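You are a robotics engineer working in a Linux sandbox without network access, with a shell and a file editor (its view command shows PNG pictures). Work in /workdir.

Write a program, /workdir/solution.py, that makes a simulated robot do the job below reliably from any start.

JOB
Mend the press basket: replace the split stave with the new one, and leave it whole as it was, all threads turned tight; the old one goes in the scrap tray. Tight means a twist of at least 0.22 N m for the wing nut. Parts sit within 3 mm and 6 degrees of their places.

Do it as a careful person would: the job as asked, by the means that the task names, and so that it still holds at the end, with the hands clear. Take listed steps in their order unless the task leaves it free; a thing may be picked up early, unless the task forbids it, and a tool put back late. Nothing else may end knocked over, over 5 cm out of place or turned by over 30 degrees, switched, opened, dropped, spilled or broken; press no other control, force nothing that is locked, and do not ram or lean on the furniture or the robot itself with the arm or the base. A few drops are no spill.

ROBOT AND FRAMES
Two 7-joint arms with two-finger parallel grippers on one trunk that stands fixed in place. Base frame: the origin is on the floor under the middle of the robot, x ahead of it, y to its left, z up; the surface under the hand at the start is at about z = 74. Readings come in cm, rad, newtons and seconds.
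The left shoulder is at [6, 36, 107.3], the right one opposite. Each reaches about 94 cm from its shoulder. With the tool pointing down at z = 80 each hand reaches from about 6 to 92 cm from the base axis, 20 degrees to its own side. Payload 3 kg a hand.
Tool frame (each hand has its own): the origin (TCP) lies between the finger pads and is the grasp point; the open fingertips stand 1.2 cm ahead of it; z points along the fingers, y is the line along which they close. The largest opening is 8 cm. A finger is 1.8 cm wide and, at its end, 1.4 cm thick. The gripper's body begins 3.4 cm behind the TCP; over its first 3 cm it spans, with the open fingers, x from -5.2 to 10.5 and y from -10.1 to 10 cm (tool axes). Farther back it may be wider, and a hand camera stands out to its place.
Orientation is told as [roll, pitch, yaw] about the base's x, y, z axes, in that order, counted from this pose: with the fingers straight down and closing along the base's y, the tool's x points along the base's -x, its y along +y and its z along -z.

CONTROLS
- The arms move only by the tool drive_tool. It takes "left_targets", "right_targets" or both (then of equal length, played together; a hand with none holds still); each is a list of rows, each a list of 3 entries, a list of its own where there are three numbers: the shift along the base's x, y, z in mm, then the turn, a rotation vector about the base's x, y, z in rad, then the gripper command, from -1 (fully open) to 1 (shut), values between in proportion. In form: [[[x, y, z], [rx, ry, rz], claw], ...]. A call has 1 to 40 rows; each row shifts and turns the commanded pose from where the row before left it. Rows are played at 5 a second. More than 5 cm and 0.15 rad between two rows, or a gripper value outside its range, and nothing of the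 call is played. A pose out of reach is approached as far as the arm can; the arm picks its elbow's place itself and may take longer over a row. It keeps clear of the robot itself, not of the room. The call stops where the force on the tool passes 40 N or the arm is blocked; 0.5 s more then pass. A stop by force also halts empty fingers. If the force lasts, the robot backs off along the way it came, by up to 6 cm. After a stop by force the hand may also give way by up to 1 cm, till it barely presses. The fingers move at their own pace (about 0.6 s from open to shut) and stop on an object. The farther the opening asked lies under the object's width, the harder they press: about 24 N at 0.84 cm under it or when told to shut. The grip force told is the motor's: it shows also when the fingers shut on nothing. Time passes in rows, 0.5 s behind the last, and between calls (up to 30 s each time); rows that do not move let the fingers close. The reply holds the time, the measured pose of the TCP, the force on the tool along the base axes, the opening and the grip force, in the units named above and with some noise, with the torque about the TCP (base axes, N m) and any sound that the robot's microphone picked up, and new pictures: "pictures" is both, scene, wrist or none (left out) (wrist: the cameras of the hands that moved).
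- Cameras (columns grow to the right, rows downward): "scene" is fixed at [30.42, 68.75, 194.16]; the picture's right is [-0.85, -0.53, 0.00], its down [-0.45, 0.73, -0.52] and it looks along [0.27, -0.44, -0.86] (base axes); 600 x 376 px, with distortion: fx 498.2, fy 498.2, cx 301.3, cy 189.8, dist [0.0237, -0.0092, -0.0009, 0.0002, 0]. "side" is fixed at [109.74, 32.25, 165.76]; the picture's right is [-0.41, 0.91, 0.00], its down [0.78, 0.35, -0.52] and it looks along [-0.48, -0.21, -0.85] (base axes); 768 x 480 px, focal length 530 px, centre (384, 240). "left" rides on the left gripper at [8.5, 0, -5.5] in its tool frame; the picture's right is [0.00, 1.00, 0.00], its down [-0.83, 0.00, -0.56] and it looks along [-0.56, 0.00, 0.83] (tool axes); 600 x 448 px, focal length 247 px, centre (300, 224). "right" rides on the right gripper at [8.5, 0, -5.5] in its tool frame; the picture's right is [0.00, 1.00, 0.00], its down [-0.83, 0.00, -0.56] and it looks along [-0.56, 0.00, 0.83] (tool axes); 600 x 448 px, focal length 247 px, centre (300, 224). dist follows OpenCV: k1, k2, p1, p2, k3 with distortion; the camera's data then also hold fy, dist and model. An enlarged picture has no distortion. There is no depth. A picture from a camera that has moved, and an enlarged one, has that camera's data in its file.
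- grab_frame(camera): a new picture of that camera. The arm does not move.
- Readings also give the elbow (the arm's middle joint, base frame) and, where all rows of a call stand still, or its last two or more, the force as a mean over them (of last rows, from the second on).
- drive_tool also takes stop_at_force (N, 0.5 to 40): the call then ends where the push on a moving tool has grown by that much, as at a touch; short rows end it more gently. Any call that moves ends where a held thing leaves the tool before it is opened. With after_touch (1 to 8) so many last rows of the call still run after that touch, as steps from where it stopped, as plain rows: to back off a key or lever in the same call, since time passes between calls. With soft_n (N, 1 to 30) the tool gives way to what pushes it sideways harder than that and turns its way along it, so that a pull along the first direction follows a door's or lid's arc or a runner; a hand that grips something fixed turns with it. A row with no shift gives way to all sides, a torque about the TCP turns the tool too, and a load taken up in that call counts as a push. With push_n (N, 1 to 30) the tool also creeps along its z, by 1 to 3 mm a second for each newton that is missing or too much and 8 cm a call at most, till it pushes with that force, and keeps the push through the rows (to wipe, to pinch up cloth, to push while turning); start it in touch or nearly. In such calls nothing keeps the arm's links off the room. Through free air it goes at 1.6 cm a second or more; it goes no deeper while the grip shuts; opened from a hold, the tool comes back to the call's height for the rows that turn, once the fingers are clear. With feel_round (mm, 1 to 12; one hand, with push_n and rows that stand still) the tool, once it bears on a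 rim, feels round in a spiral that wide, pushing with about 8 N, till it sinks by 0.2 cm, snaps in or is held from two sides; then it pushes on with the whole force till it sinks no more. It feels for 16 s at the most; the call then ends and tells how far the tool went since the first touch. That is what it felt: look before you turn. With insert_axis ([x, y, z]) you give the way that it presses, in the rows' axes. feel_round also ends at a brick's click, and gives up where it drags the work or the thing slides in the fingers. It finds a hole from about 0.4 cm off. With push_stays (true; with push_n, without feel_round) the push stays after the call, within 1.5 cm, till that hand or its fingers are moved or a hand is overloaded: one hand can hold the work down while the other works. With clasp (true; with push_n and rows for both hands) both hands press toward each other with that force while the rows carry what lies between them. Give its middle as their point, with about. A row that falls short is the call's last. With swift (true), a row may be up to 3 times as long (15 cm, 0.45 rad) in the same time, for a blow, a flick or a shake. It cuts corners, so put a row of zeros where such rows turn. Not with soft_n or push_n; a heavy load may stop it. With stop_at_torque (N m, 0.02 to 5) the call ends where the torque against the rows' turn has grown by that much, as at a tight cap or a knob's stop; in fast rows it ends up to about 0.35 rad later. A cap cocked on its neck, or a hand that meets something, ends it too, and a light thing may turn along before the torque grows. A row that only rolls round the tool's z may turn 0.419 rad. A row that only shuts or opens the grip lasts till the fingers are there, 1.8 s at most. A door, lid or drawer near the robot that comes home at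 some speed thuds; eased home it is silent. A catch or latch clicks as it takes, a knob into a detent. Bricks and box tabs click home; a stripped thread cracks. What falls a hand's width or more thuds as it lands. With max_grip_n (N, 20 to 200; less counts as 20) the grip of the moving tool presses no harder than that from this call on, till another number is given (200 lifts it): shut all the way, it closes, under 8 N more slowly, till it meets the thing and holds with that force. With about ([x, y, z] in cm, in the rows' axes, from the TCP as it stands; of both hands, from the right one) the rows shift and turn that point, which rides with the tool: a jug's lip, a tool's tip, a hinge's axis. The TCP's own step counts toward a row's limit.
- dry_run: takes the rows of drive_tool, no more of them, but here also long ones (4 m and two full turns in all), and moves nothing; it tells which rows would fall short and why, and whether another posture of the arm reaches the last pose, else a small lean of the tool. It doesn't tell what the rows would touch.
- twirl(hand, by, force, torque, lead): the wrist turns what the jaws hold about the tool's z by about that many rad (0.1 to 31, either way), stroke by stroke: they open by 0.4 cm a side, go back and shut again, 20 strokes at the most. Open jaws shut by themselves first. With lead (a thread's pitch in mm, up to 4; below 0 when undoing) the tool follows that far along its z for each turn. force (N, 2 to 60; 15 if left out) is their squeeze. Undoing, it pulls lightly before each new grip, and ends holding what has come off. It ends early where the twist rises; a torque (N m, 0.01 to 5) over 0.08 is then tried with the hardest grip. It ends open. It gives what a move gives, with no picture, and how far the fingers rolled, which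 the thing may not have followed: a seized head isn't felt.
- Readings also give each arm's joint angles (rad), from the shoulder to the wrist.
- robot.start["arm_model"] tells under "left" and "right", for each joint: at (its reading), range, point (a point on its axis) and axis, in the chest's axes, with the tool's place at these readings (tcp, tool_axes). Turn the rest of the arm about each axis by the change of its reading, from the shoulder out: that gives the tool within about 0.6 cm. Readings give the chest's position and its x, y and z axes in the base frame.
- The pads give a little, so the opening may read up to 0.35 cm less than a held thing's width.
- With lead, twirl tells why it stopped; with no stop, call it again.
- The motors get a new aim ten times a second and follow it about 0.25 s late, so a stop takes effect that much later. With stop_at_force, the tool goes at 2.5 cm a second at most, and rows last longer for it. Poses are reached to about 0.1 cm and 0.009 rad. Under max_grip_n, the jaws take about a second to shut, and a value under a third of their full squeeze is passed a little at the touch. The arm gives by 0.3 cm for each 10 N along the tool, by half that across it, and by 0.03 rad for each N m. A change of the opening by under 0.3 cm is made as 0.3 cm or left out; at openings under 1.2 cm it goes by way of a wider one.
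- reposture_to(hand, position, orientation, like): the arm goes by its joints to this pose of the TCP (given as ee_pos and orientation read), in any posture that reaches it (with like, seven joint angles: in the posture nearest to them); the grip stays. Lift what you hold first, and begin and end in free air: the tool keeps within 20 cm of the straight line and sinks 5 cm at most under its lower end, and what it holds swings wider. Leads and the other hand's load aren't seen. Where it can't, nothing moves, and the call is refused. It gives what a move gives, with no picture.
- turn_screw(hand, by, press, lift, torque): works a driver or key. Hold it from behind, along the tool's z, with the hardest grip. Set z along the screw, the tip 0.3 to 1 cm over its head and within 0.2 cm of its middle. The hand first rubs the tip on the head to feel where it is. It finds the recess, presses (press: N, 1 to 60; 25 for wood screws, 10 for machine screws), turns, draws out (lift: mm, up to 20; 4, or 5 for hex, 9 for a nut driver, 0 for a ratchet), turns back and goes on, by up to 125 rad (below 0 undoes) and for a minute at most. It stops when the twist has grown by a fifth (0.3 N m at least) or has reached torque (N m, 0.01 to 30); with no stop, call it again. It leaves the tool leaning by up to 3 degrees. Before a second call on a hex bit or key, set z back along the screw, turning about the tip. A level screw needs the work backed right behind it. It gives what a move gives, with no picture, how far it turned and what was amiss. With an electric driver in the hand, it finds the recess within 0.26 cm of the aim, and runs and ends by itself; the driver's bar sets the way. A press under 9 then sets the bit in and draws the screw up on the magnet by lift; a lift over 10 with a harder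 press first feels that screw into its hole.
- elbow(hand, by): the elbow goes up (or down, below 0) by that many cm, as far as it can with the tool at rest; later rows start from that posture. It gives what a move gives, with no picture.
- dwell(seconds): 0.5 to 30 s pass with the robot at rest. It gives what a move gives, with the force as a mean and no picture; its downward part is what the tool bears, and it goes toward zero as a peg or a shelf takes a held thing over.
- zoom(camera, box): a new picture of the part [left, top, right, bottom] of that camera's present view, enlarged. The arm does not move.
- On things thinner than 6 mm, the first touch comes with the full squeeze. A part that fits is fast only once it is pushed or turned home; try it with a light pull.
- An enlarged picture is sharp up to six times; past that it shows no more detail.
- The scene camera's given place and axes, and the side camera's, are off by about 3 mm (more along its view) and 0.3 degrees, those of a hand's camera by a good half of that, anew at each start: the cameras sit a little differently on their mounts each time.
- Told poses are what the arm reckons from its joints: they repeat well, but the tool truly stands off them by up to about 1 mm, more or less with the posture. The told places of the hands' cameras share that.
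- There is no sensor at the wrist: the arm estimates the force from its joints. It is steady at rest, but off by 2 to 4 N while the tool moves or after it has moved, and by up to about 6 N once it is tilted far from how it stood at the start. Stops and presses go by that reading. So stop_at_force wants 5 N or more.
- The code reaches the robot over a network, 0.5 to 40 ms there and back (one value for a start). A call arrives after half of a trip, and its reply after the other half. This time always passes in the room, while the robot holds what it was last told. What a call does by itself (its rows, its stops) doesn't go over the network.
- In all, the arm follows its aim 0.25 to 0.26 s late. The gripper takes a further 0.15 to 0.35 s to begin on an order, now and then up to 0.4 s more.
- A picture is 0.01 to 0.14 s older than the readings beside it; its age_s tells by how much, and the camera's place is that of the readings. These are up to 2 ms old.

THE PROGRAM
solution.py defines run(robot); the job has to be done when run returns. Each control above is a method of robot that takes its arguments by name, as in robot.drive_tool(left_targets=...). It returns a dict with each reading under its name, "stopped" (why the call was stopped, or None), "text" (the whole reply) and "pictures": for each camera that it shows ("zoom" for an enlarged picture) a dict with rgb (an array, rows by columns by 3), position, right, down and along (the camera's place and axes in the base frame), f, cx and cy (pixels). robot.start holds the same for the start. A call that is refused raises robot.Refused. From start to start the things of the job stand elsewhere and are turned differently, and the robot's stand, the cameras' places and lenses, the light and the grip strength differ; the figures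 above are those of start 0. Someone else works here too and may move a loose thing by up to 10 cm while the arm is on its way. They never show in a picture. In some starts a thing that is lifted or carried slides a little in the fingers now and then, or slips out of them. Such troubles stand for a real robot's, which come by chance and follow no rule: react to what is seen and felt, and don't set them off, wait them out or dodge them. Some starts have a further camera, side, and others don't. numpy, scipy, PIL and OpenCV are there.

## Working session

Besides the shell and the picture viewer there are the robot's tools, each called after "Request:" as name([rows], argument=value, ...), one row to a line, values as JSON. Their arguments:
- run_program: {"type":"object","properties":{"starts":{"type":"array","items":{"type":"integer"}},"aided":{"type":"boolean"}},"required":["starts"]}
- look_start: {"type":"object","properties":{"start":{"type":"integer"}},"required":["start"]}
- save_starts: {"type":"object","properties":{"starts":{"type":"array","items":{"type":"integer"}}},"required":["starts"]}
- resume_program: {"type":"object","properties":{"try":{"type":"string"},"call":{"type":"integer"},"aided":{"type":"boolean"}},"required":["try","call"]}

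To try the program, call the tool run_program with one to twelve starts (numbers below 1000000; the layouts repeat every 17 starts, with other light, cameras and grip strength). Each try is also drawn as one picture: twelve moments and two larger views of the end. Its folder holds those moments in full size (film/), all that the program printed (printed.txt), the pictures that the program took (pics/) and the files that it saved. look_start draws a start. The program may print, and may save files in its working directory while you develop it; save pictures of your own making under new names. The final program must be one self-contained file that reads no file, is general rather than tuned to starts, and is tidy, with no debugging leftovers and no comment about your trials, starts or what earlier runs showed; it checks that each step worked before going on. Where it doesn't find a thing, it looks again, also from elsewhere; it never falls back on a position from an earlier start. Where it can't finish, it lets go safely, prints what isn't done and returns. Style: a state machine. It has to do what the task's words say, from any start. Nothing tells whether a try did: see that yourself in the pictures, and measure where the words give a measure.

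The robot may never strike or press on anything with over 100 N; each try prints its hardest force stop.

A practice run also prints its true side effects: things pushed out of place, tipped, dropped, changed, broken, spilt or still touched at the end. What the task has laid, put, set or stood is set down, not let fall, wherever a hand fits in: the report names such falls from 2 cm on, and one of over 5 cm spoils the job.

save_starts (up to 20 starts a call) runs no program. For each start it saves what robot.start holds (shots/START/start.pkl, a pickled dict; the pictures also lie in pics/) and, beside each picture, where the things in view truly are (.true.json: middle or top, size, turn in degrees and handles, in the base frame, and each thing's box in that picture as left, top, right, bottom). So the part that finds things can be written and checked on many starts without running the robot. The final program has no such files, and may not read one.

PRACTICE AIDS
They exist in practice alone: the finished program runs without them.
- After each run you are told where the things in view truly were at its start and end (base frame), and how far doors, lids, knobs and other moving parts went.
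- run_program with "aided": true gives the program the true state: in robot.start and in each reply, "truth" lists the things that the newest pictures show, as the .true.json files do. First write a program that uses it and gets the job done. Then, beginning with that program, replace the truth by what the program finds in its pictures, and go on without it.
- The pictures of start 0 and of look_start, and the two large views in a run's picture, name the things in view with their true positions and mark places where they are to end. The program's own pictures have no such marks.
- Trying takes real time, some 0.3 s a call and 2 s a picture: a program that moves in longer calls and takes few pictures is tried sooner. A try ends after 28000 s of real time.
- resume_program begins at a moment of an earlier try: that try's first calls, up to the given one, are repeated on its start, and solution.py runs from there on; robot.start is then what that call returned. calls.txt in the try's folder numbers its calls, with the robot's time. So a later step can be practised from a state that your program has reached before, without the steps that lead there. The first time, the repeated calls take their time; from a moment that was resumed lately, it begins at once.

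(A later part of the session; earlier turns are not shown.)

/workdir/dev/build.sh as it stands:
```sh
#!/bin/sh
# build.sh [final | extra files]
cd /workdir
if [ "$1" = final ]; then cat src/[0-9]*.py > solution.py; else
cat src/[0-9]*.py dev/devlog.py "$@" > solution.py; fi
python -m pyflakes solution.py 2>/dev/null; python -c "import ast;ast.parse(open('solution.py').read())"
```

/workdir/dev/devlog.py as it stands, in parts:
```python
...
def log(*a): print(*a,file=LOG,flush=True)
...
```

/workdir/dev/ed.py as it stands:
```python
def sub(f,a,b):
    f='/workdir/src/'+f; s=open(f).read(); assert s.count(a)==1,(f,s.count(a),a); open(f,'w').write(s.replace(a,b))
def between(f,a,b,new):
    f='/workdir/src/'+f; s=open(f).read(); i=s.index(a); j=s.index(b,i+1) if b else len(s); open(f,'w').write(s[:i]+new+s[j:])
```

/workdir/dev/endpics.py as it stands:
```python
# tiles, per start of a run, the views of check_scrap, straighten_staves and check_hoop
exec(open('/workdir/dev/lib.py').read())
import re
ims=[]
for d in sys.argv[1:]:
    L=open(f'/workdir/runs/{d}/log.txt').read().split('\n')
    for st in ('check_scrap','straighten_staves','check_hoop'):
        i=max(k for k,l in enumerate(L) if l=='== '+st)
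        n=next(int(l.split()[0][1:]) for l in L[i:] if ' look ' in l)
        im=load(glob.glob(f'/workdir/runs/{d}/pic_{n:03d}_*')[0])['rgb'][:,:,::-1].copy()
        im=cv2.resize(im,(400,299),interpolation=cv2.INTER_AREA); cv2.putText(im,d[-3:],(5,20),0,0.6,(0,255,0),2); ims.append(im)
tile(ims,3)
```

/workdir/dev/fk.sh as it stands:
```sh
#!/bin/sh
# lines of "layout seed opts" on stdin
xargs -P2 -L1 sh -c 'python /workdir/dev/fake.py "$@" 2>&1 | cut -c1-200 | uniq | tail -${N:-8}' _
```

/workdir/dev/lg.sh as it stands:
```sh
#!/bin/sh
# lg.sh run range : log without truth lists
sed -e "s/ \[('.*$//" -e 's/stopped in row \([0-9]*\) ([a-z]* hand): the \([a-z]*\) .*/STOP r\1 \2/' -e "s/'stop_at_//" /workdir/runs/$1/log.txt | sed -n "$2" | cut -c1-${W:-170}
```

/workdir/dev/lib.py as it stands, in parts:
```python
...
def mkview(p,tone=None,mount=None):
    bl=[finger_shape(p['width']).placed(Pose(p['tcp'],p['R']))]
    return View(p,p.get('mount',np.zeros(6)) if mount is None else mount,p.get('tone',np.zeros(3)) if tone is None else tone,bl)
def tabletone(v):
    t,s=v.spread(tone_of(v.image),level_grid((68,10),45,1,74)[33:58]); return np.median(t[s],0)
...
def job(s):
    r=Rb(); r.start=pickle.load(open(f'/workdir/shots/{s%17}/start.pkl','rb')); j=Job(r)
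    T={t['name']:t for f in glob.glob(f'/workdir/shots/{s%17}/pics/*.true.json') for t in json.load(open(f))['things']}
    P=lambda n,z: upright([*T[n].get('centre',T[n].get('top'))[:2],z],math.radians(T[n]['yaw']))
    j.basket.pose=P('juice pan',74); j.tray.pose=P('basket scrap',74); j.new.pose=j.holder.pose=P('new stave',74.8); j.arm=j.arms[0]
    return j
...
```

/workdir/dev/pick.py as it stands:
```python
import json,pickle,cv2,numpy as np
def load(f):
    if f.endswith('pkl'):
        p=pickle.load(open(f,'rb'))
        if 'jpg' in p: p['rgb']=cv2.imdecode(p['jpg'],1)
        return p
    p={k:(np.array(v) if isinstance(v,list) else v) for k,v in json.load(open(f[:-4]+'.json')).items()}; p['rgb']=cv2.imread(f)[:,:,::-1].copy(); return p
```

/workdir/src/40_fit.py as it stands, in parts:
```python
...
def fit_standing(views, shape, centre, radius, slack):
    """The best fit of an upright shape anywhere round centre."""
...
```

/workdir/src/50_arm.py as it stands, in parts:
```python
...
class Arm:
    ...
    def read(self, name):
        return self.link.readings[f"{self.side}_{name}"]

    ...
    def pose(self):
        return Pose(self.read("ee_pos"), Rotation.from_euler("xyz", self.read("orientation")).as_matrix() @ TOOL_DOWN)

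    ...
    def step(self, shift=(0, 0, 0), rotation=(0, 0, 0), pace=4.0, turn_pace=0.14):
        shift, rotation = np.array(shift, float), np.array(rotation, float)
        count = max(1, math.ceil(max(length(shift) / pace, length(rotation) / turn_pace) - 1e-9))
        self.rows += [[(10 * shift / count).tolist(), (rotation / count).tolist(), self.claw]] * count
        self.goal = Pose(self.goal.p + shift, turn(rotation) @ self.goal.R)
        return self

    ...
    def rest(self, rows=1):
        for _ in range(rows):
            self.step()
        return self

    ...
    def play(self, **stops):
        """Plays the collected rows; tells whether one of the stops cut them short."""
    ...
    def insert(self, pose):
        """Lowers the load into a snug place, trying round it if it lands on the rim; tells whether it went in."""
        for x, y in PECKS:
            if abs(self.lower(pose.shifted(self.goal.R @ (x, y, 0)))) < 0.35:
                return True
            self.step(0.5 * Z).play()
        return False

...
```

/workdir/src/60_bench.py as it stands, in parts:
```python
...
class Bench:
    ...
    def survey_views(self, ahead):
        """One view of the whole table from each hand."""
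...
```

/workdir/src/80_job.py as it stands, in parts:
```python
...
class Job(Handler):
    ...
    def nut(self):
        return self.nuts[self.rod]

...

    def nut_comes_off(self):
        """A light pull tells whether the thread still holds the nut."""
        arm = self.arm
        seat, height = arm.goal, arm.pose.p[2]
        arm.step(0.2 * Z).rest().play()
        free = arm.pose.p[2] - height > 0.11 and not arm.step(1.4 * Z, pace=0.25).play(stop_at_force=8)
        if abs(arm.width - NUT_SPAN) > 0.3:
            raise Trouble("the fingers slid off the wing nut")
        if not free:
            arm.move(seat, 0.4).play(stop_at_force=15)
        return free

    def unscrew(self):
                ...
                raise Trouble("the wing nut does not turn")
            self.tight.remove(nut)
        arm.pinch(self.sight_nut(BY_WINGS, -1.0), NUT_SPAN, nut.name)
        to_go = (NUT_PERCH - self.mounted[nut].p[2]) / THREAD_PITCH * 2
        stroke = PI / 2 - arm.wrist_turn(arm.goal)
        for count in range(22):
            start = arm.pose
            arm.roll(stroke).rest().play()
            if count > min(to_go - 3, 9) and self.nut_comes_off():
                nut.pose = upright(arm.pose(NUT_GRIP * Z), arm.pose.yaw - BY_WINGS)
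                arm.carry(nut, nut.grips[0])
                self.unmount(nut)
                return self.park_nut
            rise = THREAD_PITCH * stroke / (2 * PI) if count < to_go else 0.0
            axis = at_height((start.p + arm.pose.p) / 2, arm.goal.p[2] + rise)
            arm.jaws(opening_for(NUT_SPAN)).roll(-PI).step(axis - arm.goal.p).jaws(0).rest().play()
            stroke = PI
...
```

View /workdir/dev/t.png

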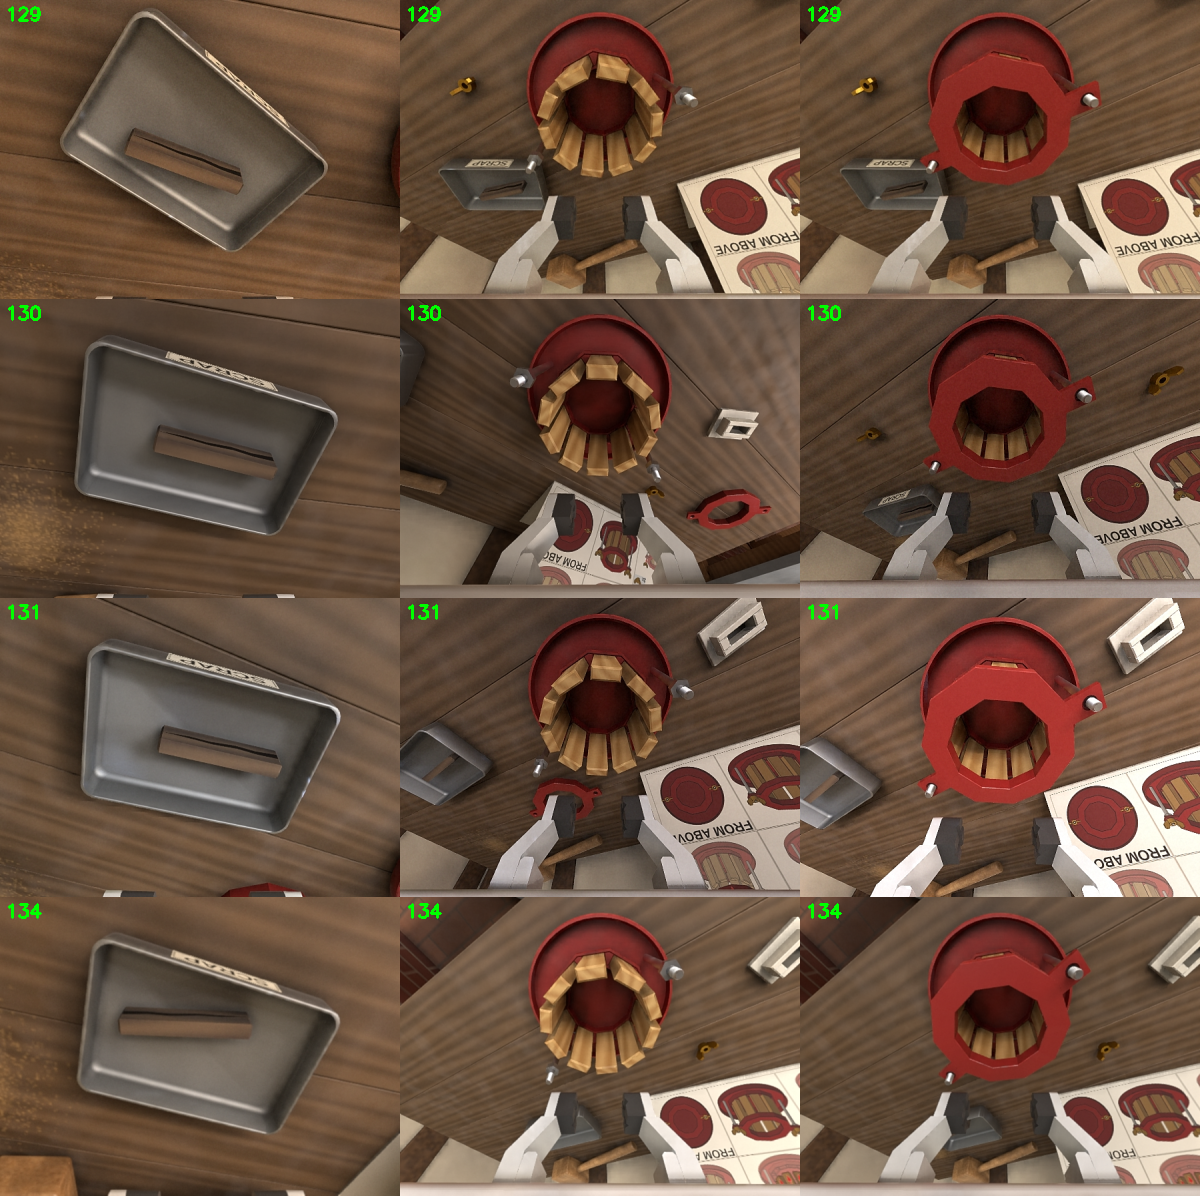

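```bash
cd /workdir && cat > dev/pulls.py <<'E'
import re,glob,sys,numpy as np
R=re.compile(r'#(\d+) ([lr]) t ([\d.]+) (\[.*?\]) (\[.*?\]) F (\[.*?\]) T (\S+) w (\S+)')
for d in sorted(sum((glob.glob('/workdir/runs/%s_*'%r) for r in sys.argv[1:]),[])):
    rows=[];out=[];strokes=0
    for l in open(d+'/log.txt'):
        m=R.match(l)
        if l.startswith('== unscrew'): rows=[]; out.append('|')
        if m: rows.append((eval(m[4])[2],eval(m[6])[2],'force' in l,eval(m[5])[2]))
        if '-> nut_comes_off' in l:
            k=len(rows)-1
            while rows[k][2]: k-=1
            n=sum(abs((a[3]-b[3]+np.pi)%(2*np.pi)-np.pi)>2.9 for a,b in zip(rows,rows[1:]))//2
            t='T' if 'True' in l else ''
            if n<15 or t: out.append('%d:%.2f/%.0f%s'%(n,rows[k][0]-rows[k-1][0],rows[k][1],t and 'T%.2f/%.0f'%(rows[k+1][0]-rows[k][0],rows[k+1][1])))
    print(d[-3:],' '.join(out)[:230])
E
python dev/pulls.py 016 018 019
```

```text
100 | 7:0.00/-1 8:0.00/2 9:0.00/2 10:0.00/2 11:0.00/2 12:0.16/-1T1.36/-0 | 9:0.00/2 10:0.00/2 11:-0.09/-0 12:0.18/-1T1.40/-1
101 | 9:0.00/-1 10:0.00/-1 11:0.12/-1T1.48/-1 | 8:0.00/1 9:0.00/1 10:0.00/1 11:-0.07/2 12:0.20/-2T1.34/-0
102 | 8:0.00/0 9:0.00/1 10:0.00/1 11:-0.08/-1 12:0.21/-2T1.31/-2 | 9:0.00/2 10:0.00/0 11:-0.08/1 12:0.19/-0T1.33/-0
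103 | 8:0.00/1 9:0.00/4 10:0.00/2 11:0.00/3 12:0.18/-1T1.41/-0 | 8:0.00/4 9:0.00/1 10:0.00/-0 11:0.15/0T1.43/-1
104 | 8:-0.01/1 9:0.00/-1 10:0.00/-0 11:0.00/-0 12:0.19/-0T1.39/-1 | 7:0.00/-2 8:0.00/1 9:0.00/-1 10:0.00/-1 11:0.00/1 12:0.18/-1T1.44/-2
105 | 8:0.00/-2 9:0.00/1 10:0.00/0 11:-0.07/1 12:0.18/-1T1.39/-2 | 8:0.00/1 9:0.00/-0 10:0.00/2 11:-0.08/-2 12:0.13/0T1.39/-3
106 | 9:0.00/1 10:0.00/4 11:-0.10/2 | | | 0:0.12/0T1.43/0 | 8:0.00/3 9:0.00/2 10:-0.01/2 11:-0.07/4 12:0.23/-1T1.38/-1
107 | 7:0.00/-2 8:0.00/-1 9:-0.01/2 10:0.00/-2 11:0.21/0T1.38/-1 | 8:0.00/0 9:0.00/-1 10:0.00/0 11:0.22/-1T1.33/-1
108 | 9:0.00/4 10:0.00/-1 11:-0.10/2 12:0.17/-0T1.40/0 | 9:0.00/-0 10:0.00/0 11:-0.09/3 12:0.20/-3T1.38/-2
109 | 9:0.00/1 10:0.00/0 11:-0.07/2 12:0.20/-0T1.41/-0 | 8:0.00/1 9:0.00/-0 10:0.00/2 11:0.12/-1T1.45/1
110 | 8:0.00/3 9:0.00/2 10:0.00/1 11:0.13/1T1.41/1 | 9:0.00/3 10:0.00/-1 11:-0.08/3 12:0.13/-1T1.45/-1
111 | 8:0.00/2 9:0.00/4 10:0.00/3 11:-0.07/1 12:0.22/1T1.40/0 | 8:0.00/5 9:0.00/1 10:0.00/2 11:-0.08/2 12:0.16/1T1.45/0
112 | 8:0.00/-4 9:0.00/-4 10:0.00/-3 11:0.05/-2 12:0.18/-2T1.36/-0 | 8:0.00/-4 9:0.00/-2 10:0.00/-4 11:0.10/-0 12:0.24/-0T1.32/-2
113 | 8:0.00/-2 9:0.00/-1 10:0.00/-2 11:0.08/-1 12:0.13/0T1.44/-1 | 8:0.00/-2 9:0.00/-3 10:0.01/-2 11:0.16/-0T1.40/-2
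114 | 8:0.00/-1 9:0.00/0 10:0.00/-2 11:0.12/1T1.38/-1 | 9:0.00/-4 10:0.00/-2 11:0.10/0 12:0.21/1T1.32/2
115 | 9:0.00/-1 10:0.00/-3 11:0.19/-0T1.37/1 | 8:0.00/-3 9:0.00/-5 10:0.00/-2 11:0.09/0 12:0.21/-0T1.42/-1
116 | 9:0.00/-4 10:0.00/-4 11:0.08/-3 12:0.22/-2T1.38/-3 | 7:0.00/-3 8:0.00/-3 9:0.00/-3 10:0.00/-3 11:0.19/-2T1.28/-1
117 | 9:0.00/-1 10:0.00/-4 11:0.11/2 12:0.18/0T1.43/1 | 7:0.00/-2 8:0.00/-2 9:0.00/-4 10:0.01/-1 11:0.00/0 12:0.13/-0T1.41/-2
118 | 9:0.00/-3 10:0.00/-4 11:0.12/-1T1.41/-3 | 8:0.00/-2 9:0.00/-3 10:0.01/-3 11:0.17/-0T1.39/-2
119 | 7:0.00/-2 8:0.00/-4 9:0.00/-2 10:0.00/-2 11:0.11/-1 12:0.14/-1T1.42/-2 | 9:0.00/-3 10:0.00/-2 11:0.10/-1 12:0.17/-1T1.41/-1
120 | 9:0.00/-0 10:0.00/-2 11:0.00/-2 12:0.16/0T1.39/-1 | 8:0.00/-3 9:0.00/-2 10:0.00/-1 11:0.00/-4 12:0.17/0T1.36/-1
121 | 9:0.00/-3 10:0.00/-2 11:0.01/-2 12:0.14/-0T1.38/-1 | 8:0.00/-2 9:0.00/-3 10:0.00/-2 11:0.00/-3 12:0.17/-0T1.45/-1
122 | 8:0.00/-1 9:0.00/-1 10:0.00/-2 11:0.07/-0 12:0.22/0T1.43/1 | 8:0.00/-1 9:0.00/-2 10:0.00/-2 11:0.18/0T1.42/-0
123 | 9:0.00/-1 10:0.01/-1 11:0.02/-0 12:0.05/-1 13:0.13/1T1.36/1 | 7:0.00/-0 8:0.00/-1 9:0.00/-3 10:0.00/-1 11:0.05/2 12:0.12/1T1.43/-1
124 | 9:0.00/-1 10:0.00/-2 11:0.06/0 12:0.09/-0 13:0.05/-2 14:0.06/-2 | 0:0.01/-2 1:0.05/-1 2:0.08/-2 3:0.03/-0 4:0.01/-0 5:0.08/-1 6:-0.01/-2 7:0.05/-1 8:0.03/-1 9:0.04/-1 10:0.05/-1 11:0.02/-2 12:0.08/-2 13:0.05/-2 14:0.03/-0 | 0:0.
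125 | 8:0.00/0 9:0.00/-1 10:0.00/-0 11:0.22/2T1.35/0 | 9:0.00/-1 10:0.00/-2 11:0.09/-0 12:0.16/-0T1.42/-1
126 | 8:0.00/-3 9:0.00/-0 10:0.00/-3 11:0.13/-2T1.39/-0 | 8:0.00/-2 9:0.00/-3 10:0.01/-4 11:0.06/1 12:0.21/0T1.43/-0
127 | 7:0.00/-3 8:0.00/-2 9:0.00/-1 10:0.00/-3 11:0.09/-1 12:0.16/-1T1.36/-2 | 8:0.00/-3 9:0.00/-4 10:0.00/-2 11:0.15/-1T1.39/-1
128 | 8:0.01/0 9:0.00/-1 10:0.00/-1 11:0.09/0 12:0.19/0T1.38/1 | 8:0.00/-1 9:0.00/-3 10:0.00/-2 11:0.06/1 12:0.21/2T1.33/-0
129 | 9:0.00/-3 10:0.00/-4 11:0.13/0T1.37/1 | 8:0.01/0 9:0.00/1 10:0.00/-0 11:0.09/0 12:0.20/0T1.44/-1
130 | 8:0.00/-5 9:0.01/-7 10:0.00/-2 11:0.18/-2T1.37/-2 | 9:0.00/-2 10:0.01/-5 11:0.20/-2T1.35/-1
131 | 9:0.00/-1 10:0.00/-2 11:0.12/-0T1.43/-0 | 7:0.00/-3 8:0.00/-4 9:0.01/-2 10:0.00/-3 11:0.14/1T1.41/-0
132 | 9:0.00/-1 10:0.00/-1 11:0.08/0 12:0.16/0T1.44/-1 | 9:0.00/-2 10:0.01/-4 11:0.06/0 12:0.18/0T1.38/-1
133 | 9:0.00/-4 10:0.00/-4 11:0.08/-0 12:0.08/0 13:0.14/1T1.49/0 | 7:0.00/-1 8:0.00/-0 9:0.00/-4 10:0.00/-0 11:0.10/2 12:0.04/0 13:0.19/1T1.38/0
134 | 9:0.00/-3 10:0.01/-6 11:0.09/-1 12:0.19/-2T1.35/-2 | 7:0.00/-5 8:0.00/-4 9:0.01/-2 10:0.00/-2 11:0.00/-2 12:0.11/-1T1.44/-1
135 | 8:0.00/-5 9:0.00/-3 10:0.00/-2 11:0.20/-1T1.36/-1 | 8:0.00/-2 9:0.00/-2 10:0.00/-2 11:0.08/-2 12:0.18/-0T1.43/-1
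```

```bash
cd /workdir && cat > /tmp/w.py <<'E'
import sys; sys.path.insert(0,'/workdir/dev')
from ed import *
sub('80_job.py','''    def nut_comes_off(self):
        """A light pull tells whether the thread still holds the nut."""
        arm = self.arm
        seat, height = arm.goal, arm.pose.p[2]
        arm.step(0.2 * Z).rest().play()
''','''    def nut_comes_off(self, overrun):
        """A light pull tells whether the thread still holds the nut; it grows with the strokes past the thread's end."""
        arm = self.arm
        seat, height = arm.goal, arm.pose.p[2]
        arm.step(np.interp(overrun, (1, 6), (0.2, 0.45)) * Z).rest().play()
''')
sub('80_job.py','self.nut_comes_off():','self.nut_comes_off(count - to_go):')
sub('80_job.py','"""A light pull tells whether the thread still holds the nut; it grows with the strokes past the thread\'s end."""','"""A light pull tells whether the thread still holds the nut; it grows with each stroke past its end."""')
E
python /tmp/w.py; W=165 dev/lg.sh 019_start124 '698,704p;748,762p;806,819p;864,897p' | sed 's/ q \[.*\]  */ /' | grep -v 'fit_about leads\|likely_poses'; W=150 dev/lg.sh 019_start128 '1,400p' | grep -B5 -A2 'held' | sed 's/ q \[[^]]*\]  */ /';  grep -n '^==\|^!!' runs/019_start128/log.txt | head -24 | tr '\n' ';'
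```

```text
== perch_nut
== pick_up wing nut
      -> choose_grip [left; grip([0.0, 0.0, 1.7] yaw -90.0 tilt 180.0 w4.2 usual True)]  0.2s
#436 l t 930.5 [51.12, 2.01, 80.32] [-0.005, 0.005, 2.885] F [-0.3, 0.3, 0.0] T 0.13 w 5.71 
#437 look still_there f 793 []
      fit_shape still_there [50.75, 2.45, 74.06] yaw 76.6 tilt 0.0 sup 0.00 n 201  0.0s
      -> still_there False  0.1s
      fit_any_way inspect [56.44, 2.56, 74.01] yaw 75.1 tilt 0.4 sup 0.95 n 605  1.2s
      -> choose_grip [left; grip([0.0, 0.0, 1.7] yaw 90.0 tilt 180.0 w4.2 usual True)]  0.3s
#449 l t 959.0 [56.45, 2.59, 80.32] [-0.003, -0.007, -0.262] F [-0.9, -0.5, 0.4] T 0.09 w 8.0 
#450 l t 960.3 [56.45, 2.58, 80.32] [-0.003, -0.007, -0.262] F [-1.1, -0.6, 0.3] T 0.08 w 5.7 
#451 l t 962.8 [56.43, 2.59, 75.71] [-0.003, -0.007, -0.262] F [-0.2, 0.2, 0.5] T 0.04 w 5.7 {force': 9}  
#452 l t 964.4 [56.43, 2.6, 75.69] [-0.003, -0.007, -0.262] F [-0.1, 0.1, 0.4] T 0.03 w 4.1 
#453 l t 966.3 [56.47, 2.6, 78.26] [-0.003, -0.007, -0.262] F [-0.7, -0.1, -1.3] T 0.04 w 4.1 {force': 12}  
#454 l t 967.2 [56.43, 2.64, 80.23] [-0.003, -0.007, -0.262] F [0.4, 0.3, -1.2] T 0.0 w 4.1 
#455 look check_hold f 566 []
      fit_about refit [56.38, 2.72, 78.61] yaw 75.1 tilt 0.3 sup 0.91 n 184  0.0s
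      -> check_hold True ([0.08, 0.07, 1.62], [-0.003, 0.003, -1.573]) 0.1s
#456 l t 968.4 [56.98, 2.62, 90.49] [0.0, -0.007, -0.339] F [-2.9, -0.1, -0.2] T 0.19 w 1.22 STOP r4 held
!! perch_nut the wing nut slipped out of the fingers
== recover
#457 l t 969.9 [56.93, 2.63, 91.58] [-0.002, -0.007, -0.339] F [-0.9, 0.3, -1.4] T 0.01 w 2.78 
      fit_any_way inspect [47.91, 1.09, 74.85] yaw 163.0 tilt 90.3 sup 0.93 n 463  1.0s
      -> choose_grip [left; grip([0.26, -0.85, 1.7] yaw 104.3 tilt 120.0 w4.2 usual False)]  0.0s
#469 l t 998.3 [48.25, 2.89, 80.44] [0.056, -0.524, -1.897] F [-0.9, -0.7, 1.0] T 0.1 w 7.97 
#470 l t 999.6 [48.16, 2.82, 80.46] [0.059, -0.532, -1.899] F [-1.2, -0.1, 2.0] T 0.13 w 5.66 
#471 l t 1001.9 [48.41, 2.75, 76.13] [0.059, -0.531, -1.898] F [-1.0, -0.6, 1.6] T 0.21 w 5.66 {force': 9}  
#472 l t 1004.1 [48.39, 2.74, 75.62] [0.058, -0.53, -1.899] F [-1.2, -0.8, 1.8] T 0.26 w 5.66 {force': 6} STOP r8 force
#473 l t 1006.1 [48.4, 2.73, 75.74] [0.056, -0.53, -1.897] F [-1.7, -0.3, 4.2] T 0.11 w 4.02 
#474 l t 1008.0 [48.32, 2.8, 78.3] [0.058, -0.53, -1.899] F [0.5, -0.1, -1.0] T -0.07 w 4.06 {force': 12}  
#475 l t 1008.5 [48.2, 2.77, 79.01] [0.058, -0.53, -1.899] F [-2.8, -0.5, 0.9] T 0.07 w 1.78 STOP r1 held
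!! pick_up the wing nut slipped out of the fingers
!! perch_nut the wing nut slipped out of the fingers
== recover
      fit_any_way inspect [49.26, 2.12, 74.85] yaw 169.4 tilt 90.2 sup 0.92 n 491  1.1s
      -> choose_grip [left; grip([0.26, -0.85, 1.7] yaw 104.3 tilt 120.0 w4.2 usual False)]  0.0s
#488 l t 1039.5 [49.39, 3.99, 80.34] [0.056, -0.529, -1.78] F [-1.9, -1.1, 2.6] T 0.23 w 8.0 
#489 l t 1040.8 [49.32, 3.76, 80.32] [0.063, -0.522, -1.792] F [-1.4, -1.0, 1.1] T 0.12 w 5.7 
#490 l t 1043.1 [49.5, 3.75, 76.19] [0.063, -0.522, -1.792] F [-1.0, -1.4, 1.6] T 0.21 w 5.7 {force': 9}  
#491 l t 1045.2 [49.5, 3.78, 75.67] [0.061, -0.522, -1.791] F [-1.1, -0.6, 2.0] T 0.26 w 5.7 {force': 6} STOP r8 force
#492 l t 1047.2 [49.52, 3.8, 75.76] [0.061, -0.522, -1.791] F [-0.7, -0.1, 2.4] T 0.16 w 4.02 
#493 l t 1049.1 [49.37, 3.77, 78.3] [0.061, -0.522, -1.791] F [-1.2, -2.2, -0.3] T 0.07 w 4.02 {force': 12}  
#494 l t 1050.0 [49.39, 3.79, 80.31] [0.061, -0.522, -1.791] F [0.1, -0.4, 0.6] T 0.05 w 4.02 
#495 look check_hold f 592 []
      fit_about refit [49.23, 2.12, 79.38] yaw -11.6 tilt 89.6 sup 0.79 n 151  0.0s
      -> check_hold True ([-0.98, 0.11, 1.65], [0.683, -0.879, -1.17]) 0.1s
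== park
      -> free_spot [55.0, -13.0, 74.06] yaw 0.0 tilt 0.0  0.0s
      -> choose_place [54.85, -13.04, 74.29] yaw -75.0 tilt 15.0  0.1s
#496 l t 1055.2 [54.43, -13.23, 80.15] [-0.077, 0.787, -2.67] F [-0.9, 2.2, -2.5] T -0.24 w 4.02 
#497 look check_hold f 594 []
      fit_about refit [54.94, -12.87, 78.3] yaw -74.8 tilt 15.1 sup 0.81 n 146  0.0s
      -> check_hold True ([-0.88, 0.04, 1.74], [0.685, -0.88, -1.171]) 0.1s
#498 l t 1056.0 [54.34, -13.47, 80.11] [-0.093, 0.792, -2.679] F [-2.3, 1.1, -2.0] T -0.19 w 4.02 
#499 l t 1057.9 [54.34, -13.45, 76.98] [-0.091, 0.792, -2.679] F [-1.7, 1.6, -3.0] T 0.01 w 4.02 {force': 8}  
#500 l t 1059.8 [54.34, -13.45, 76.12] [-0.093, 0.792, -2.681] F [-1.1, 3.6, -2.0] T -0.2 w 4.02 {force': 6} STOP r7 force
      -> lower -0.02  0.0s
#501 l t 1061.7 [54.54, -13.69, 80.65] [-0.093, 0.792, -2.681] F [-1.6, 2.3, -4.2] T -0.35 w 5.62 
== pick_up wing nut
      -> choose_grip [left; grip([0.0, 0.0, 1.7] yaw -90.0 tilt 180.0 w4.2 usual True)]  0.2s
#502 l t 1068.9 [54.97, -13.01, 80.25] [0.007, 0.0, 0.263] F [-1.4, 0.6, -0.7] T 0.03 w 5.62 
#503 look still_there f 780 []
      fit_shape still_there [54.71, -13.03, 74.06] yaw -75.7 tilt 0.3 sup 0.98 n 201  0.0s
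      fit_shape still_there [54.71, -13.03, 74.05] yaw -75.8 tilt 0.4 sup 0.98 n 201  0.0s
      -> still_there True  0.1s
#504 l t 1069.9 [54.65, -13.02, 80.23] [-0.007, -0.005, 0.248] F [-0.4, 0.0, -0.5] T 0.0 w 5.62 
      -> nut_comes_off True  0.0s
== park_nut
== park
      -> free_spot [54.0, -14.0, 74.03] yaw 0.0 tilt 0.0  0.0s
      -> choose_place [54.0, -14.0, 74.03] yaw 75.0 tilt 0.0  0.1s
#68 l t 149.1 [54.05, -14.04, 80.39] [-0.002, -0.005, -0.26] F [-0.7, -1.0, 1.6] T 0.13 w 0.0 STOP r10 held
!! park the wing nut slipped out of the fingers
!! park_nut the wing nut slipped out of the fingers
1:== survey;14:== unscrew;16:== calibrate;90:== park_nut;91:== park;95:!! park the wing nut slipped out of the fingers;96:!! park_nut the wing nut slipped out of the fingers;97:== recover;99:== park_nut;100:== pick_up wing nut;101:== search_loose wing nut;122:== inspect wing nut;156:== park;168:== unscrew;229:== park_nut;230:== park;242:== lift_hoop;253:== park_hoop;254:== park;266:== find_split_stave;271:== pull_stave;273:== calibrate;293:== scrap_stave;305:== check_scrap;
```

```bash
cd /workdir && dev/build.sh && cp -r src old/src_v8; (printf '5 1\n13 2 slip=hoop:2:up\n' | N=4 timeout 500 dev/fk.sh); grep -n '74\|LEVEL\|jitter' dev/fake.py | cut -c1-220
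```

```text
CONTACT fingers on hoop 21
RESULT 5 1 {} OK sim 537 real 35
CONTACT fingers on hoop 19
seat_hoop: the hoop slipped out of the fingers
RESULT 13 2 {'slip': 'hoop:2:up'} OK sim 595 real 54
27:        if 'jitter' in OPT:
32:        B=s.B=P('juice pan',74)
35:        s.table=Ob('table',solid_shape([block(35,65,70,74,(s.near+35,5))],20).planes,'table',Pose())
37:        s.tray=Ob('tray',TRAY_WALLS.planes,'grey',P('basket scrap',74)); s.holder=Ob('holder',HOLDER.planes,'white',P('new stave',74.8))
95:            fall=P(o.pts)[:,2].min()-74
105:                o.pose=upright(at_height(c+rng.normal(0,2+_*.1,3),74),rng.uniform(0,7))*sh.resting(rot)
116:        o.pose=Pose(at_height(c-q.mean(0),74+.4*intray-q[:,2].min()),R)
188:                if q is not H.held and q.pose.p[2]<74.9 and (q is s.tray or not H.held) and length(sh[:2])>1 and length((q.pose.p-H.pose.p)[:2])<6 and sh@(q.pose.p-H.pose.p)>0:
```

```bash
cd /workdir && cat > /tmp/lv.py <<'E'
exec(open('/workdir/dev/lib.py').read())
for n in map(int,sys.argv[1:]):
    d=glob.glob(f'/workdir/runs/01[89]_start{n}')[0]; vs=[]
    for f in sorted(glob.glob(d+'/pic_*survey_views.pkl'))[:2]:
        p=load(f); v=mkview(p); v.table_tone=tabletone(v); vs.append(v)
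    out=[]
    for lv in (68,71,74,77,80):
        fit=fit_standing(vs,job(n).basket.shape,np.array([62,0,lv]),55,(1.0,1.0,1.0,0,0,0.3))
        out.append('%d: z %.1f s %.2f'%(lv,fit.pose.p[2],fit.support))
    print(n,' | '.join(out),flush=True)
E
echo 124 125 126 127 128 130 131 133 | xargs -n4 -P2 timeout 550 python /tmp/lv.py
```

```text
128 68: z 69.4 s 0.38 | 71: z 73.7 s 0.73 | 74: z 73.7 s 0.47 | 77: z 74.6 s 0.38 | 80: z 79.8 s 0.22
124 68: z 68.5 s 0.30 | 71: z 72.6 s 0.38 | 74: z 74.6 s 0.70 | 77: z 77.1 s 0.31 | 80: z 80.0 s 0.24
130 68: z 68.8 s 0.36 | 71: z 72.1 s 0.35 | 74: z 73.7 s 0.46 | 77: z 74.4 s 0.41 | 80: z 79.3 s 0.19
125 68: z 70.1 s 0.34 | 71: z 72.6 s 0.43 | 74: z 74.2 s 0.71 | 77: z 76.5 s 0.27 | 80: z 79.7 s 0.22
131 68: z 68.3 s 0.27 | 71: z 71.4 s 0.30 | 74: z 74.4 s 0.68 | 77: z 74.4 s 0.55 | 80: z 80.0 s 0.20
126 68: z 68.8 s 0.26 | 71: z 72.2 s 0.30 | 74: z 74.2 s 0.73 | 77: z 74.8 s 0.50 | 80: z 79.4 s 0.19
133 68: z 69.5 s 0.33 | 71: z 72.8 s 0.48 | 74: z 74.4 s 0.69 | 77: z 75.5 s 0.37 | 80: z 79.8 s 0.23
127 68: z 69.4 s 0.35 | 71: z 72.3 s 0.41 | 74: z 74.2 s 0.71 | 77: z 75.5 s 0.38 | 80: z 79.8 s 0.24
```

```bash
cd /workdir && for d in runs/016_* runs/018_* runs/019_*; do echo -n "${d: -3}: "; grep -h 'fit_standing pick_out' $d/log.txt | head -8 | sed 's/.*\[[^,]*,[^,]*, \([0-9.]*\)\].*sup \([0-9.]*\) n.*/\2/' | tr '\n' ' '; echo -n ' cal '; grep -h 'fit_shape calibrate' $d/log.txt | sed 's/.*sup \([0-9.]*\) n.*/\1/' | tr '\n' ' '; echo -n ' minsight '; grep -h 'fit_shape sight' $d/log.txt | sed 's/.*sup \([0-9.]*\) n.*/\1/' | sort | head -1 | tr '\n' ' ';  echo -n ' minhold '; grep -h 'fit_about refit' $d/log.txt | sed 's/.*sup \([0-9.]*\) n.*/\1/' | sort | head -1 | tr '\n' ' '; echo -n ' minstave '; grep -h -e '-> measure_stave'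 $d/log.txt | sed 's/.*\[\([0-9.]*\); .*/\1/' | sort | head -1 | tr '\n' ' '; echo -n ' maxlean '; grep -h -e '-> measure_stave' $d/log.txt | sed 's/.*; \([0-9.]*\)\].*/\1/' | sort | tail -1 | tr '\n' ' '; echo -n ' scrap '; grep -h 'check_scrap\|fit_about <genexpr>' $d/log.txt | grep sup | sed 's/.*sup \([0-9.]*\) n.*/\1/' | sort | tail -1; done
```

```text
100: 0.65 0.89 0.51  cal 0.89 0.73  minsight 0.73  minhold 0.18  minstave 0.51  maxlean 0.06  scrap 0.75
101: 0.73 0.88 0.75  cal 0.86 0.86  minsight 0.70  minhold 0.81  minstave 0.53  maxlean 0.04  scrap 0.93
102: 0.52 0.85 0.73 0.26 0.81  cal 0.88 0.80  minsight 0.43  minhold 0.87  minstave 0.86  maxlean 0.04  scrap 0.93
103: 0.68 0.82 0.71  cal 0.84 0.84  minsight 0.73  minhold 0.73  minstave 0.59  maxlean 0.1  scrap 0.91
104: 0.71 0.85 0.83  cal 0.86 0.81  minsight 0.75  minhold 0.81  minstave 0.51  maxlean 0.05  scrap 0.91
105: 0.70 0.83 0.76  cal 0.87 0.75  minsight 0.67  minhold 0.18  minstave 0.53  maxlean 0.07  scrap 0.85
106: 0.73 0.79 0.66  cal 0.86 0.79  minsight 0.66  minhold 0.26  minstave 0.88  maxlean 0.05  scrap 0.99
107: 0.74 0.88 0.73  cal 0.87 0.80  minsight 0.74  minhold 0.83  minstave 0.79  maxlean 0.1  scrap 0.92
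108: 0.77 0.84 0.81  cal 0.88 0.87  minsight 0.75  minhold 0.78  minstave 0.74  maxlean 0.04  scrap 0.87
109: 0.68 0.75 0.67  cal 0.88 0.80  minsight 0.71  minhold 0.78  minstave 0.59  maxlean 0.08  scrap 0.95
110: 0.73 0.84 0.67  cal 0.85 0.79  minsight 0.67  minhold 0.82  minstave 0.78  maxlean 0.1  scrap 0.93
111: 0.44 0.73 0.91 0.63  cal 0.88 0.79  minsight 0.75  minhold 0.73  minstave 0.55  maxlean 0.07  scrap 0.99
112: 0.73 0.83 0.72  cal 0.87 0.81  minsight 0.73  minhold 0.85  minstave 0.63  maxlean 0.04  scrap 0.94
113: 0.47 0.72 0.91 0.74  cal 0.87 0.82  minsight 0.74  minhold 0.75  minstave 0.57  maxlean 0.04  scrap 0.92
114: 0.63 0.91 0.69  cal 0.86 0.73  minsight 0.71  minhold 0.81  minstave 0.59  maxlean 0.04  scrap 0.85
115: 0.43 0.77 0.84 0.74  cal 0.86 0.83  minsight 0.69  minhold 0.15  minstave 0.61  maxlean 0.05  scrap 0.82
116: 0.69 0.83 0.75  cal 0.85 0.72  minsight 0.72  minhold 0.71  minstave 0.53  maxlean 0.06  scrap 0.87
117: 0.75 0.87 0.76  cal 0.85 0.84  minsight 0.70  minhold 0.85  minstave 0.54  maxlean 0.07  scrap 0.83
118: 0.74 0.86 0.75  cal 0.88 0.88  minsight 0.73  minhold 0.84  minstave 0.58  maxlean 0.06  scrap 0.93
119: 0.54 0.82 0.69  cal 0.87 0.80  minsight 0.52  minhold 0.83  minstave 0.82  maxlean 0.04  scrap 0.95
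120: 0.76 0.86 0.72  cal 0.88 0.81  minsight 0.68  minhold 0.71  minstave 0.54  maxlean 0.07  scrap 0.88
121: 0.64 0.84 0.77  cal 0.85 0.76  minsight 0.70  minhold 0.82  minstave 0.52  maxlean 0.06  scrap 0.83
122: 0.73 0.83 0.56  cal 0.88 0.84  minsight 0.75  minhold 0.83  minstave 0.62  maxlean 0.06  scrap 0.88
123: 0.69 0.77 0.68  cal 0.85 0.73  minsight 0.73  minhold 0.83  minstave 0.86  maxlean 0.06  scrap 0.94
124: 0.70 0.84 0.62  cal 0.89 0.77  minsight 0.65  minhold 0.13  minstave 0.62  maxlean 0.07  scrap 0.89
125: 0.71 0.76 0.76  cal 0.86 0.81  minsight 0.69  minhold 0.79  minstave 0.68  maxlean 0.05  scrap 0.84
126: 0.73 0.85 0.61  cal 0.88 0.76  minsight 0.73  minhold 0.81  minstave 0.58  maxlean 0.05  scrap 0.88
127: 0.71 0.87 0.73  cal 0.87 0.79  minsight 0.70  minhold 0.77  minstave 0.84  maxlean 0.09  scrap 0.92
128: 0.47 0.76 0.88 0.71  cal 0.88 0.80  minsight 0.71  minhold 0.86  minstave 0.56  maxlean 0.05  scrap 0.96
129: 0.72 0.78 0.74  cal 0.87 0.81  minsight 0.73  minhold 0.84  minstave 0.58  maxlean 0.06  scrap 0.95
130: 0.46 0.81 0.88 0.74  cal 0.87 0.82  minsight 0.72  minhold 0.72  minstave 0.62  maxlean 0.03  scrap 0.93
131: 0.68 0.77 0.67  cal 0.89 0.80  minsight 0.75  minhold 0.81  minstave 0.6  maxlean 0.04  scrap 0.79
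132: 0.69 0.81 0.67  cal 0.83 0.82  minsight 0.70  minhold 0.82  minstave 0.55  maxlean 0.05  scrap 0.79
133: 0.69 0.51 0.77 0.89  cal 0.86 0.86  minsight 0.42  minhold 0.70  minstave 0.54  maxlean 0.06  scrap 0.91
134: 0.71 0.83 0.74  cal 0.86 0.73  minsight 0.72  minhold 0.80  minstave 0.53  maxlean 0.06  scrap 0.80
135: 0.73 0.84 0.72  cal 0.84 0.87  minsight 0.72  minhold 0.83  minstave 0.58  maxlean 0.04  scrap 0.94
```

```bash
cd /workdir && for d in 016_start102 016_start111 018_start113 018_start115 018_start119 019_start128 019_start130 019_start133; do echo "## $d"; grep -h 'fit_standing pick_out\|fit_shape sight\|fit_shape calib\|search_st' runs/$d/log.txt | head -7 | sed 's/^ *//; s/ tilt 0.0//; s/ n [0-9]* .*//; s/fit_standing pick_out/P/; s/fit_shape //' | tr '\n' ';'; echo; done; W=130 dev/lg.sh 019_start133 '1,2000p' | grep -B6 -A6 'search_standing' | sed 's/ F \[.*//' | head -30
```

```text
## 016_start102
P [69.58, 13.54, 73.96] yaw 63.8 sup 0.52;P [68.95, -14.17, 74.05] yaw 126.9 sup 0.85;P [62.32, 36.63, 74.75] yaw 92.9 sup 0.73;sight [69.44, 13.55, 74.13] yaw 66.6 sup 0.43;== search_standing basket;#9 look search_standing f 247 [];P [67.91, 15.04, 73.92] yaw 61.3 sup 0.26;
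## 016_start111
P [65.89, 4.89, 74.01] yaw 110.4 sup 0.44;P [65.83, 4.86, 74.07] yaw -83.4 sup 0.73;P [66.24, -27.19, 74.44] yaw 108.7 sup 0.91;P [64.11, 22.84, 74.97] yaw 67.7 sup 0.63;sight [65.83, 4.84, 73.93] yaw -83.5 sup 0.86;sight [65.83, 4.84, 73.92] yaw -83.5 sup 0.86;calibrate [65.99, 4.97, 73.94] yaw -83.4 sup 0.88;
## 018_start113
P [60.36, 5.59, 73.88] yaw 78.8 sup 0.47;P [60.31, 5.56, 73.96] yaw 88.5 sup 0.72;P [73.61, -27.14, 73.85] yaw 81.3 sup 0.91;P [49.49, 26.38, 74.72] yaw 121.8 sup 0.74;sight [60.01, 5.57, 73.94] yaw 88.7 sup 0.88;sight [60.01, 5.57, 73.94] yaw 88.7 sup 0.88;calibrate [60.03, 5.69, 73.93] yaw 88.8 sup 0.87;
## 018_start115
P [59.38, -1.08, 73.98] yaw 77.4 sup 0.43;P [59.25, -1.15, 73.95] yaw 88.3 sup 0.77;P [83.02, -15.29, 73.97] yaw 61.8 sup 0.84;P [68.03, 24.74, 74.85] yaw 93.8 sup 0.74;sight [59.15, -1.31, 73.89] yaw 88.2 sup 0.85;sight [59.15, -1.31, 73.89] yaw 88.2 sup 0.85;calibrate [59.02, -1.23, 73.88] yaw 88.3 sup 0.86;
## 018_start119
P [69.5, 13.18, 73.91] yaw 77.8 sup 0.54;P [68.68, -14.15, 74.02] yaw 126.5 sup 0.82;P [62.27, 36.25, 74.78] yaw 91.5 sup 0.69;sight [69.68, 13.18, 74.08] yaw 74.1 sup 0.52;sight [69.69, 13.19, 74.1] yaw 71.7 sup 0.86;calibrate [69.58, 13.33, 74.15] yaw 71.7 sup 0.87;sight [69.57, 13.36, 74.04] yaw 71.7 sup 0.85;
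## 019_start128
P [66.04, 4.78, 73.74] yaw 150.1 sup 0.47;P [65.99, 4.75, 73.76] yaw -83.2 sup 0.76;P [66.48, -27.42, 74.07] yaw 108.6 sup 0.88;P [64.25, 22.97, 74.37] yaw 67.7 sup 0.71;sight [65.84, 5.05, 74.18] yaw -83.3 sup 0.88;sight [65.84, 5.04, 74.19] yaw -83.3 sup 0.88;calibrate [65.9, 5.03, 74.11] yaw -83.3 sup 0.88;
## 019_start130
P [60.37, 5.61, 73.73] yaw 105.2 sup 0.46;P [60.2, 5.59, 73.78] yaw 88.9 sup 0.81;P [73.68, -27.3, 73.79] yaw 81.9 sup 0.88;P [49.49, 26.44, 74.58] yaw 121.5 sup 0.74;sight [60.14, 5.71, 73.87] yaw 88.9 sup 0.88;sight [60.14, 5.71, 73.87] yaw 88.9 sup 0.88;calibrate [60.15, 5.66, 73.87] yaw 88.8 sup 0.87;
## 019_start133
P [70.05, 7.17, 74.39] yaw 105.5 sup 0.69;P [89.03, -22.48, 74.71] yaw 107.0 sup 0.51;P [51.08, 20.62, 75.32] yaw 77.9 sup 0.77;sight [70.2, 7.08, 74.07] yaw 105.6 sup 0.86;sight [70.2, 7.08, 74.06] yaw 105.6 sup 0.86;calibrate [70.19, 7.16, 74.06] yaw 105.4 sup 0.86;sight [70.17, 7.17, 74.06] yaw 105.4 sup 0.81;
#165 r t 364.4 [85.85, -19.52, 77.27] [-0.002, 0.299, 2.421]
#166 r t 368.1 [85.77, -19.64, 90.94] [-0.004, 0.29, 2.422]
== check_scrap
#167 r t 372.4 [82.05, -23.34, 94.97] [0.0, -0.004, 0.171]
#168 look sight f 530 []
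      fit_shape sight [88.53, -22.33, 74.29] yaw 108.3 tilt 0.0 sup 0.42 n 203  0.0s
== search_standing scrap tray
#169 r t 374.1 [79.24, -23.81, 108.03] [0.0, -0.007, 0.164]
#170 look search_standing f 247 []
      fit_standing pick_out [87.67, -22.57, 74.35] yaw 108.5 tilt 0.0 sup 0.89 n 203  0.3s
#171 r t 375.9 [82.21, -23.5, 94.98] [-0.005, 0.002, 0.164]
#172 look sight f 518 []
      fit_shape sight [87.72, -22.58, 74.21] yaw 108.4 tilt 0.0 sup 0.86 n 203  0.0s
      fit_shape sight [87.73, -22.58, 74.19] yaw 108.4 tilt 0.0 sup 0.87 n 203  0.0s
      likely_poses check_scrap [[0.76; [86.0, -17.84, 75.19] yaw 44.9 tilt 90.0]; [0.72; [90.99, -12.43, 75.19] yaw 17.9 tilt 90.0
```

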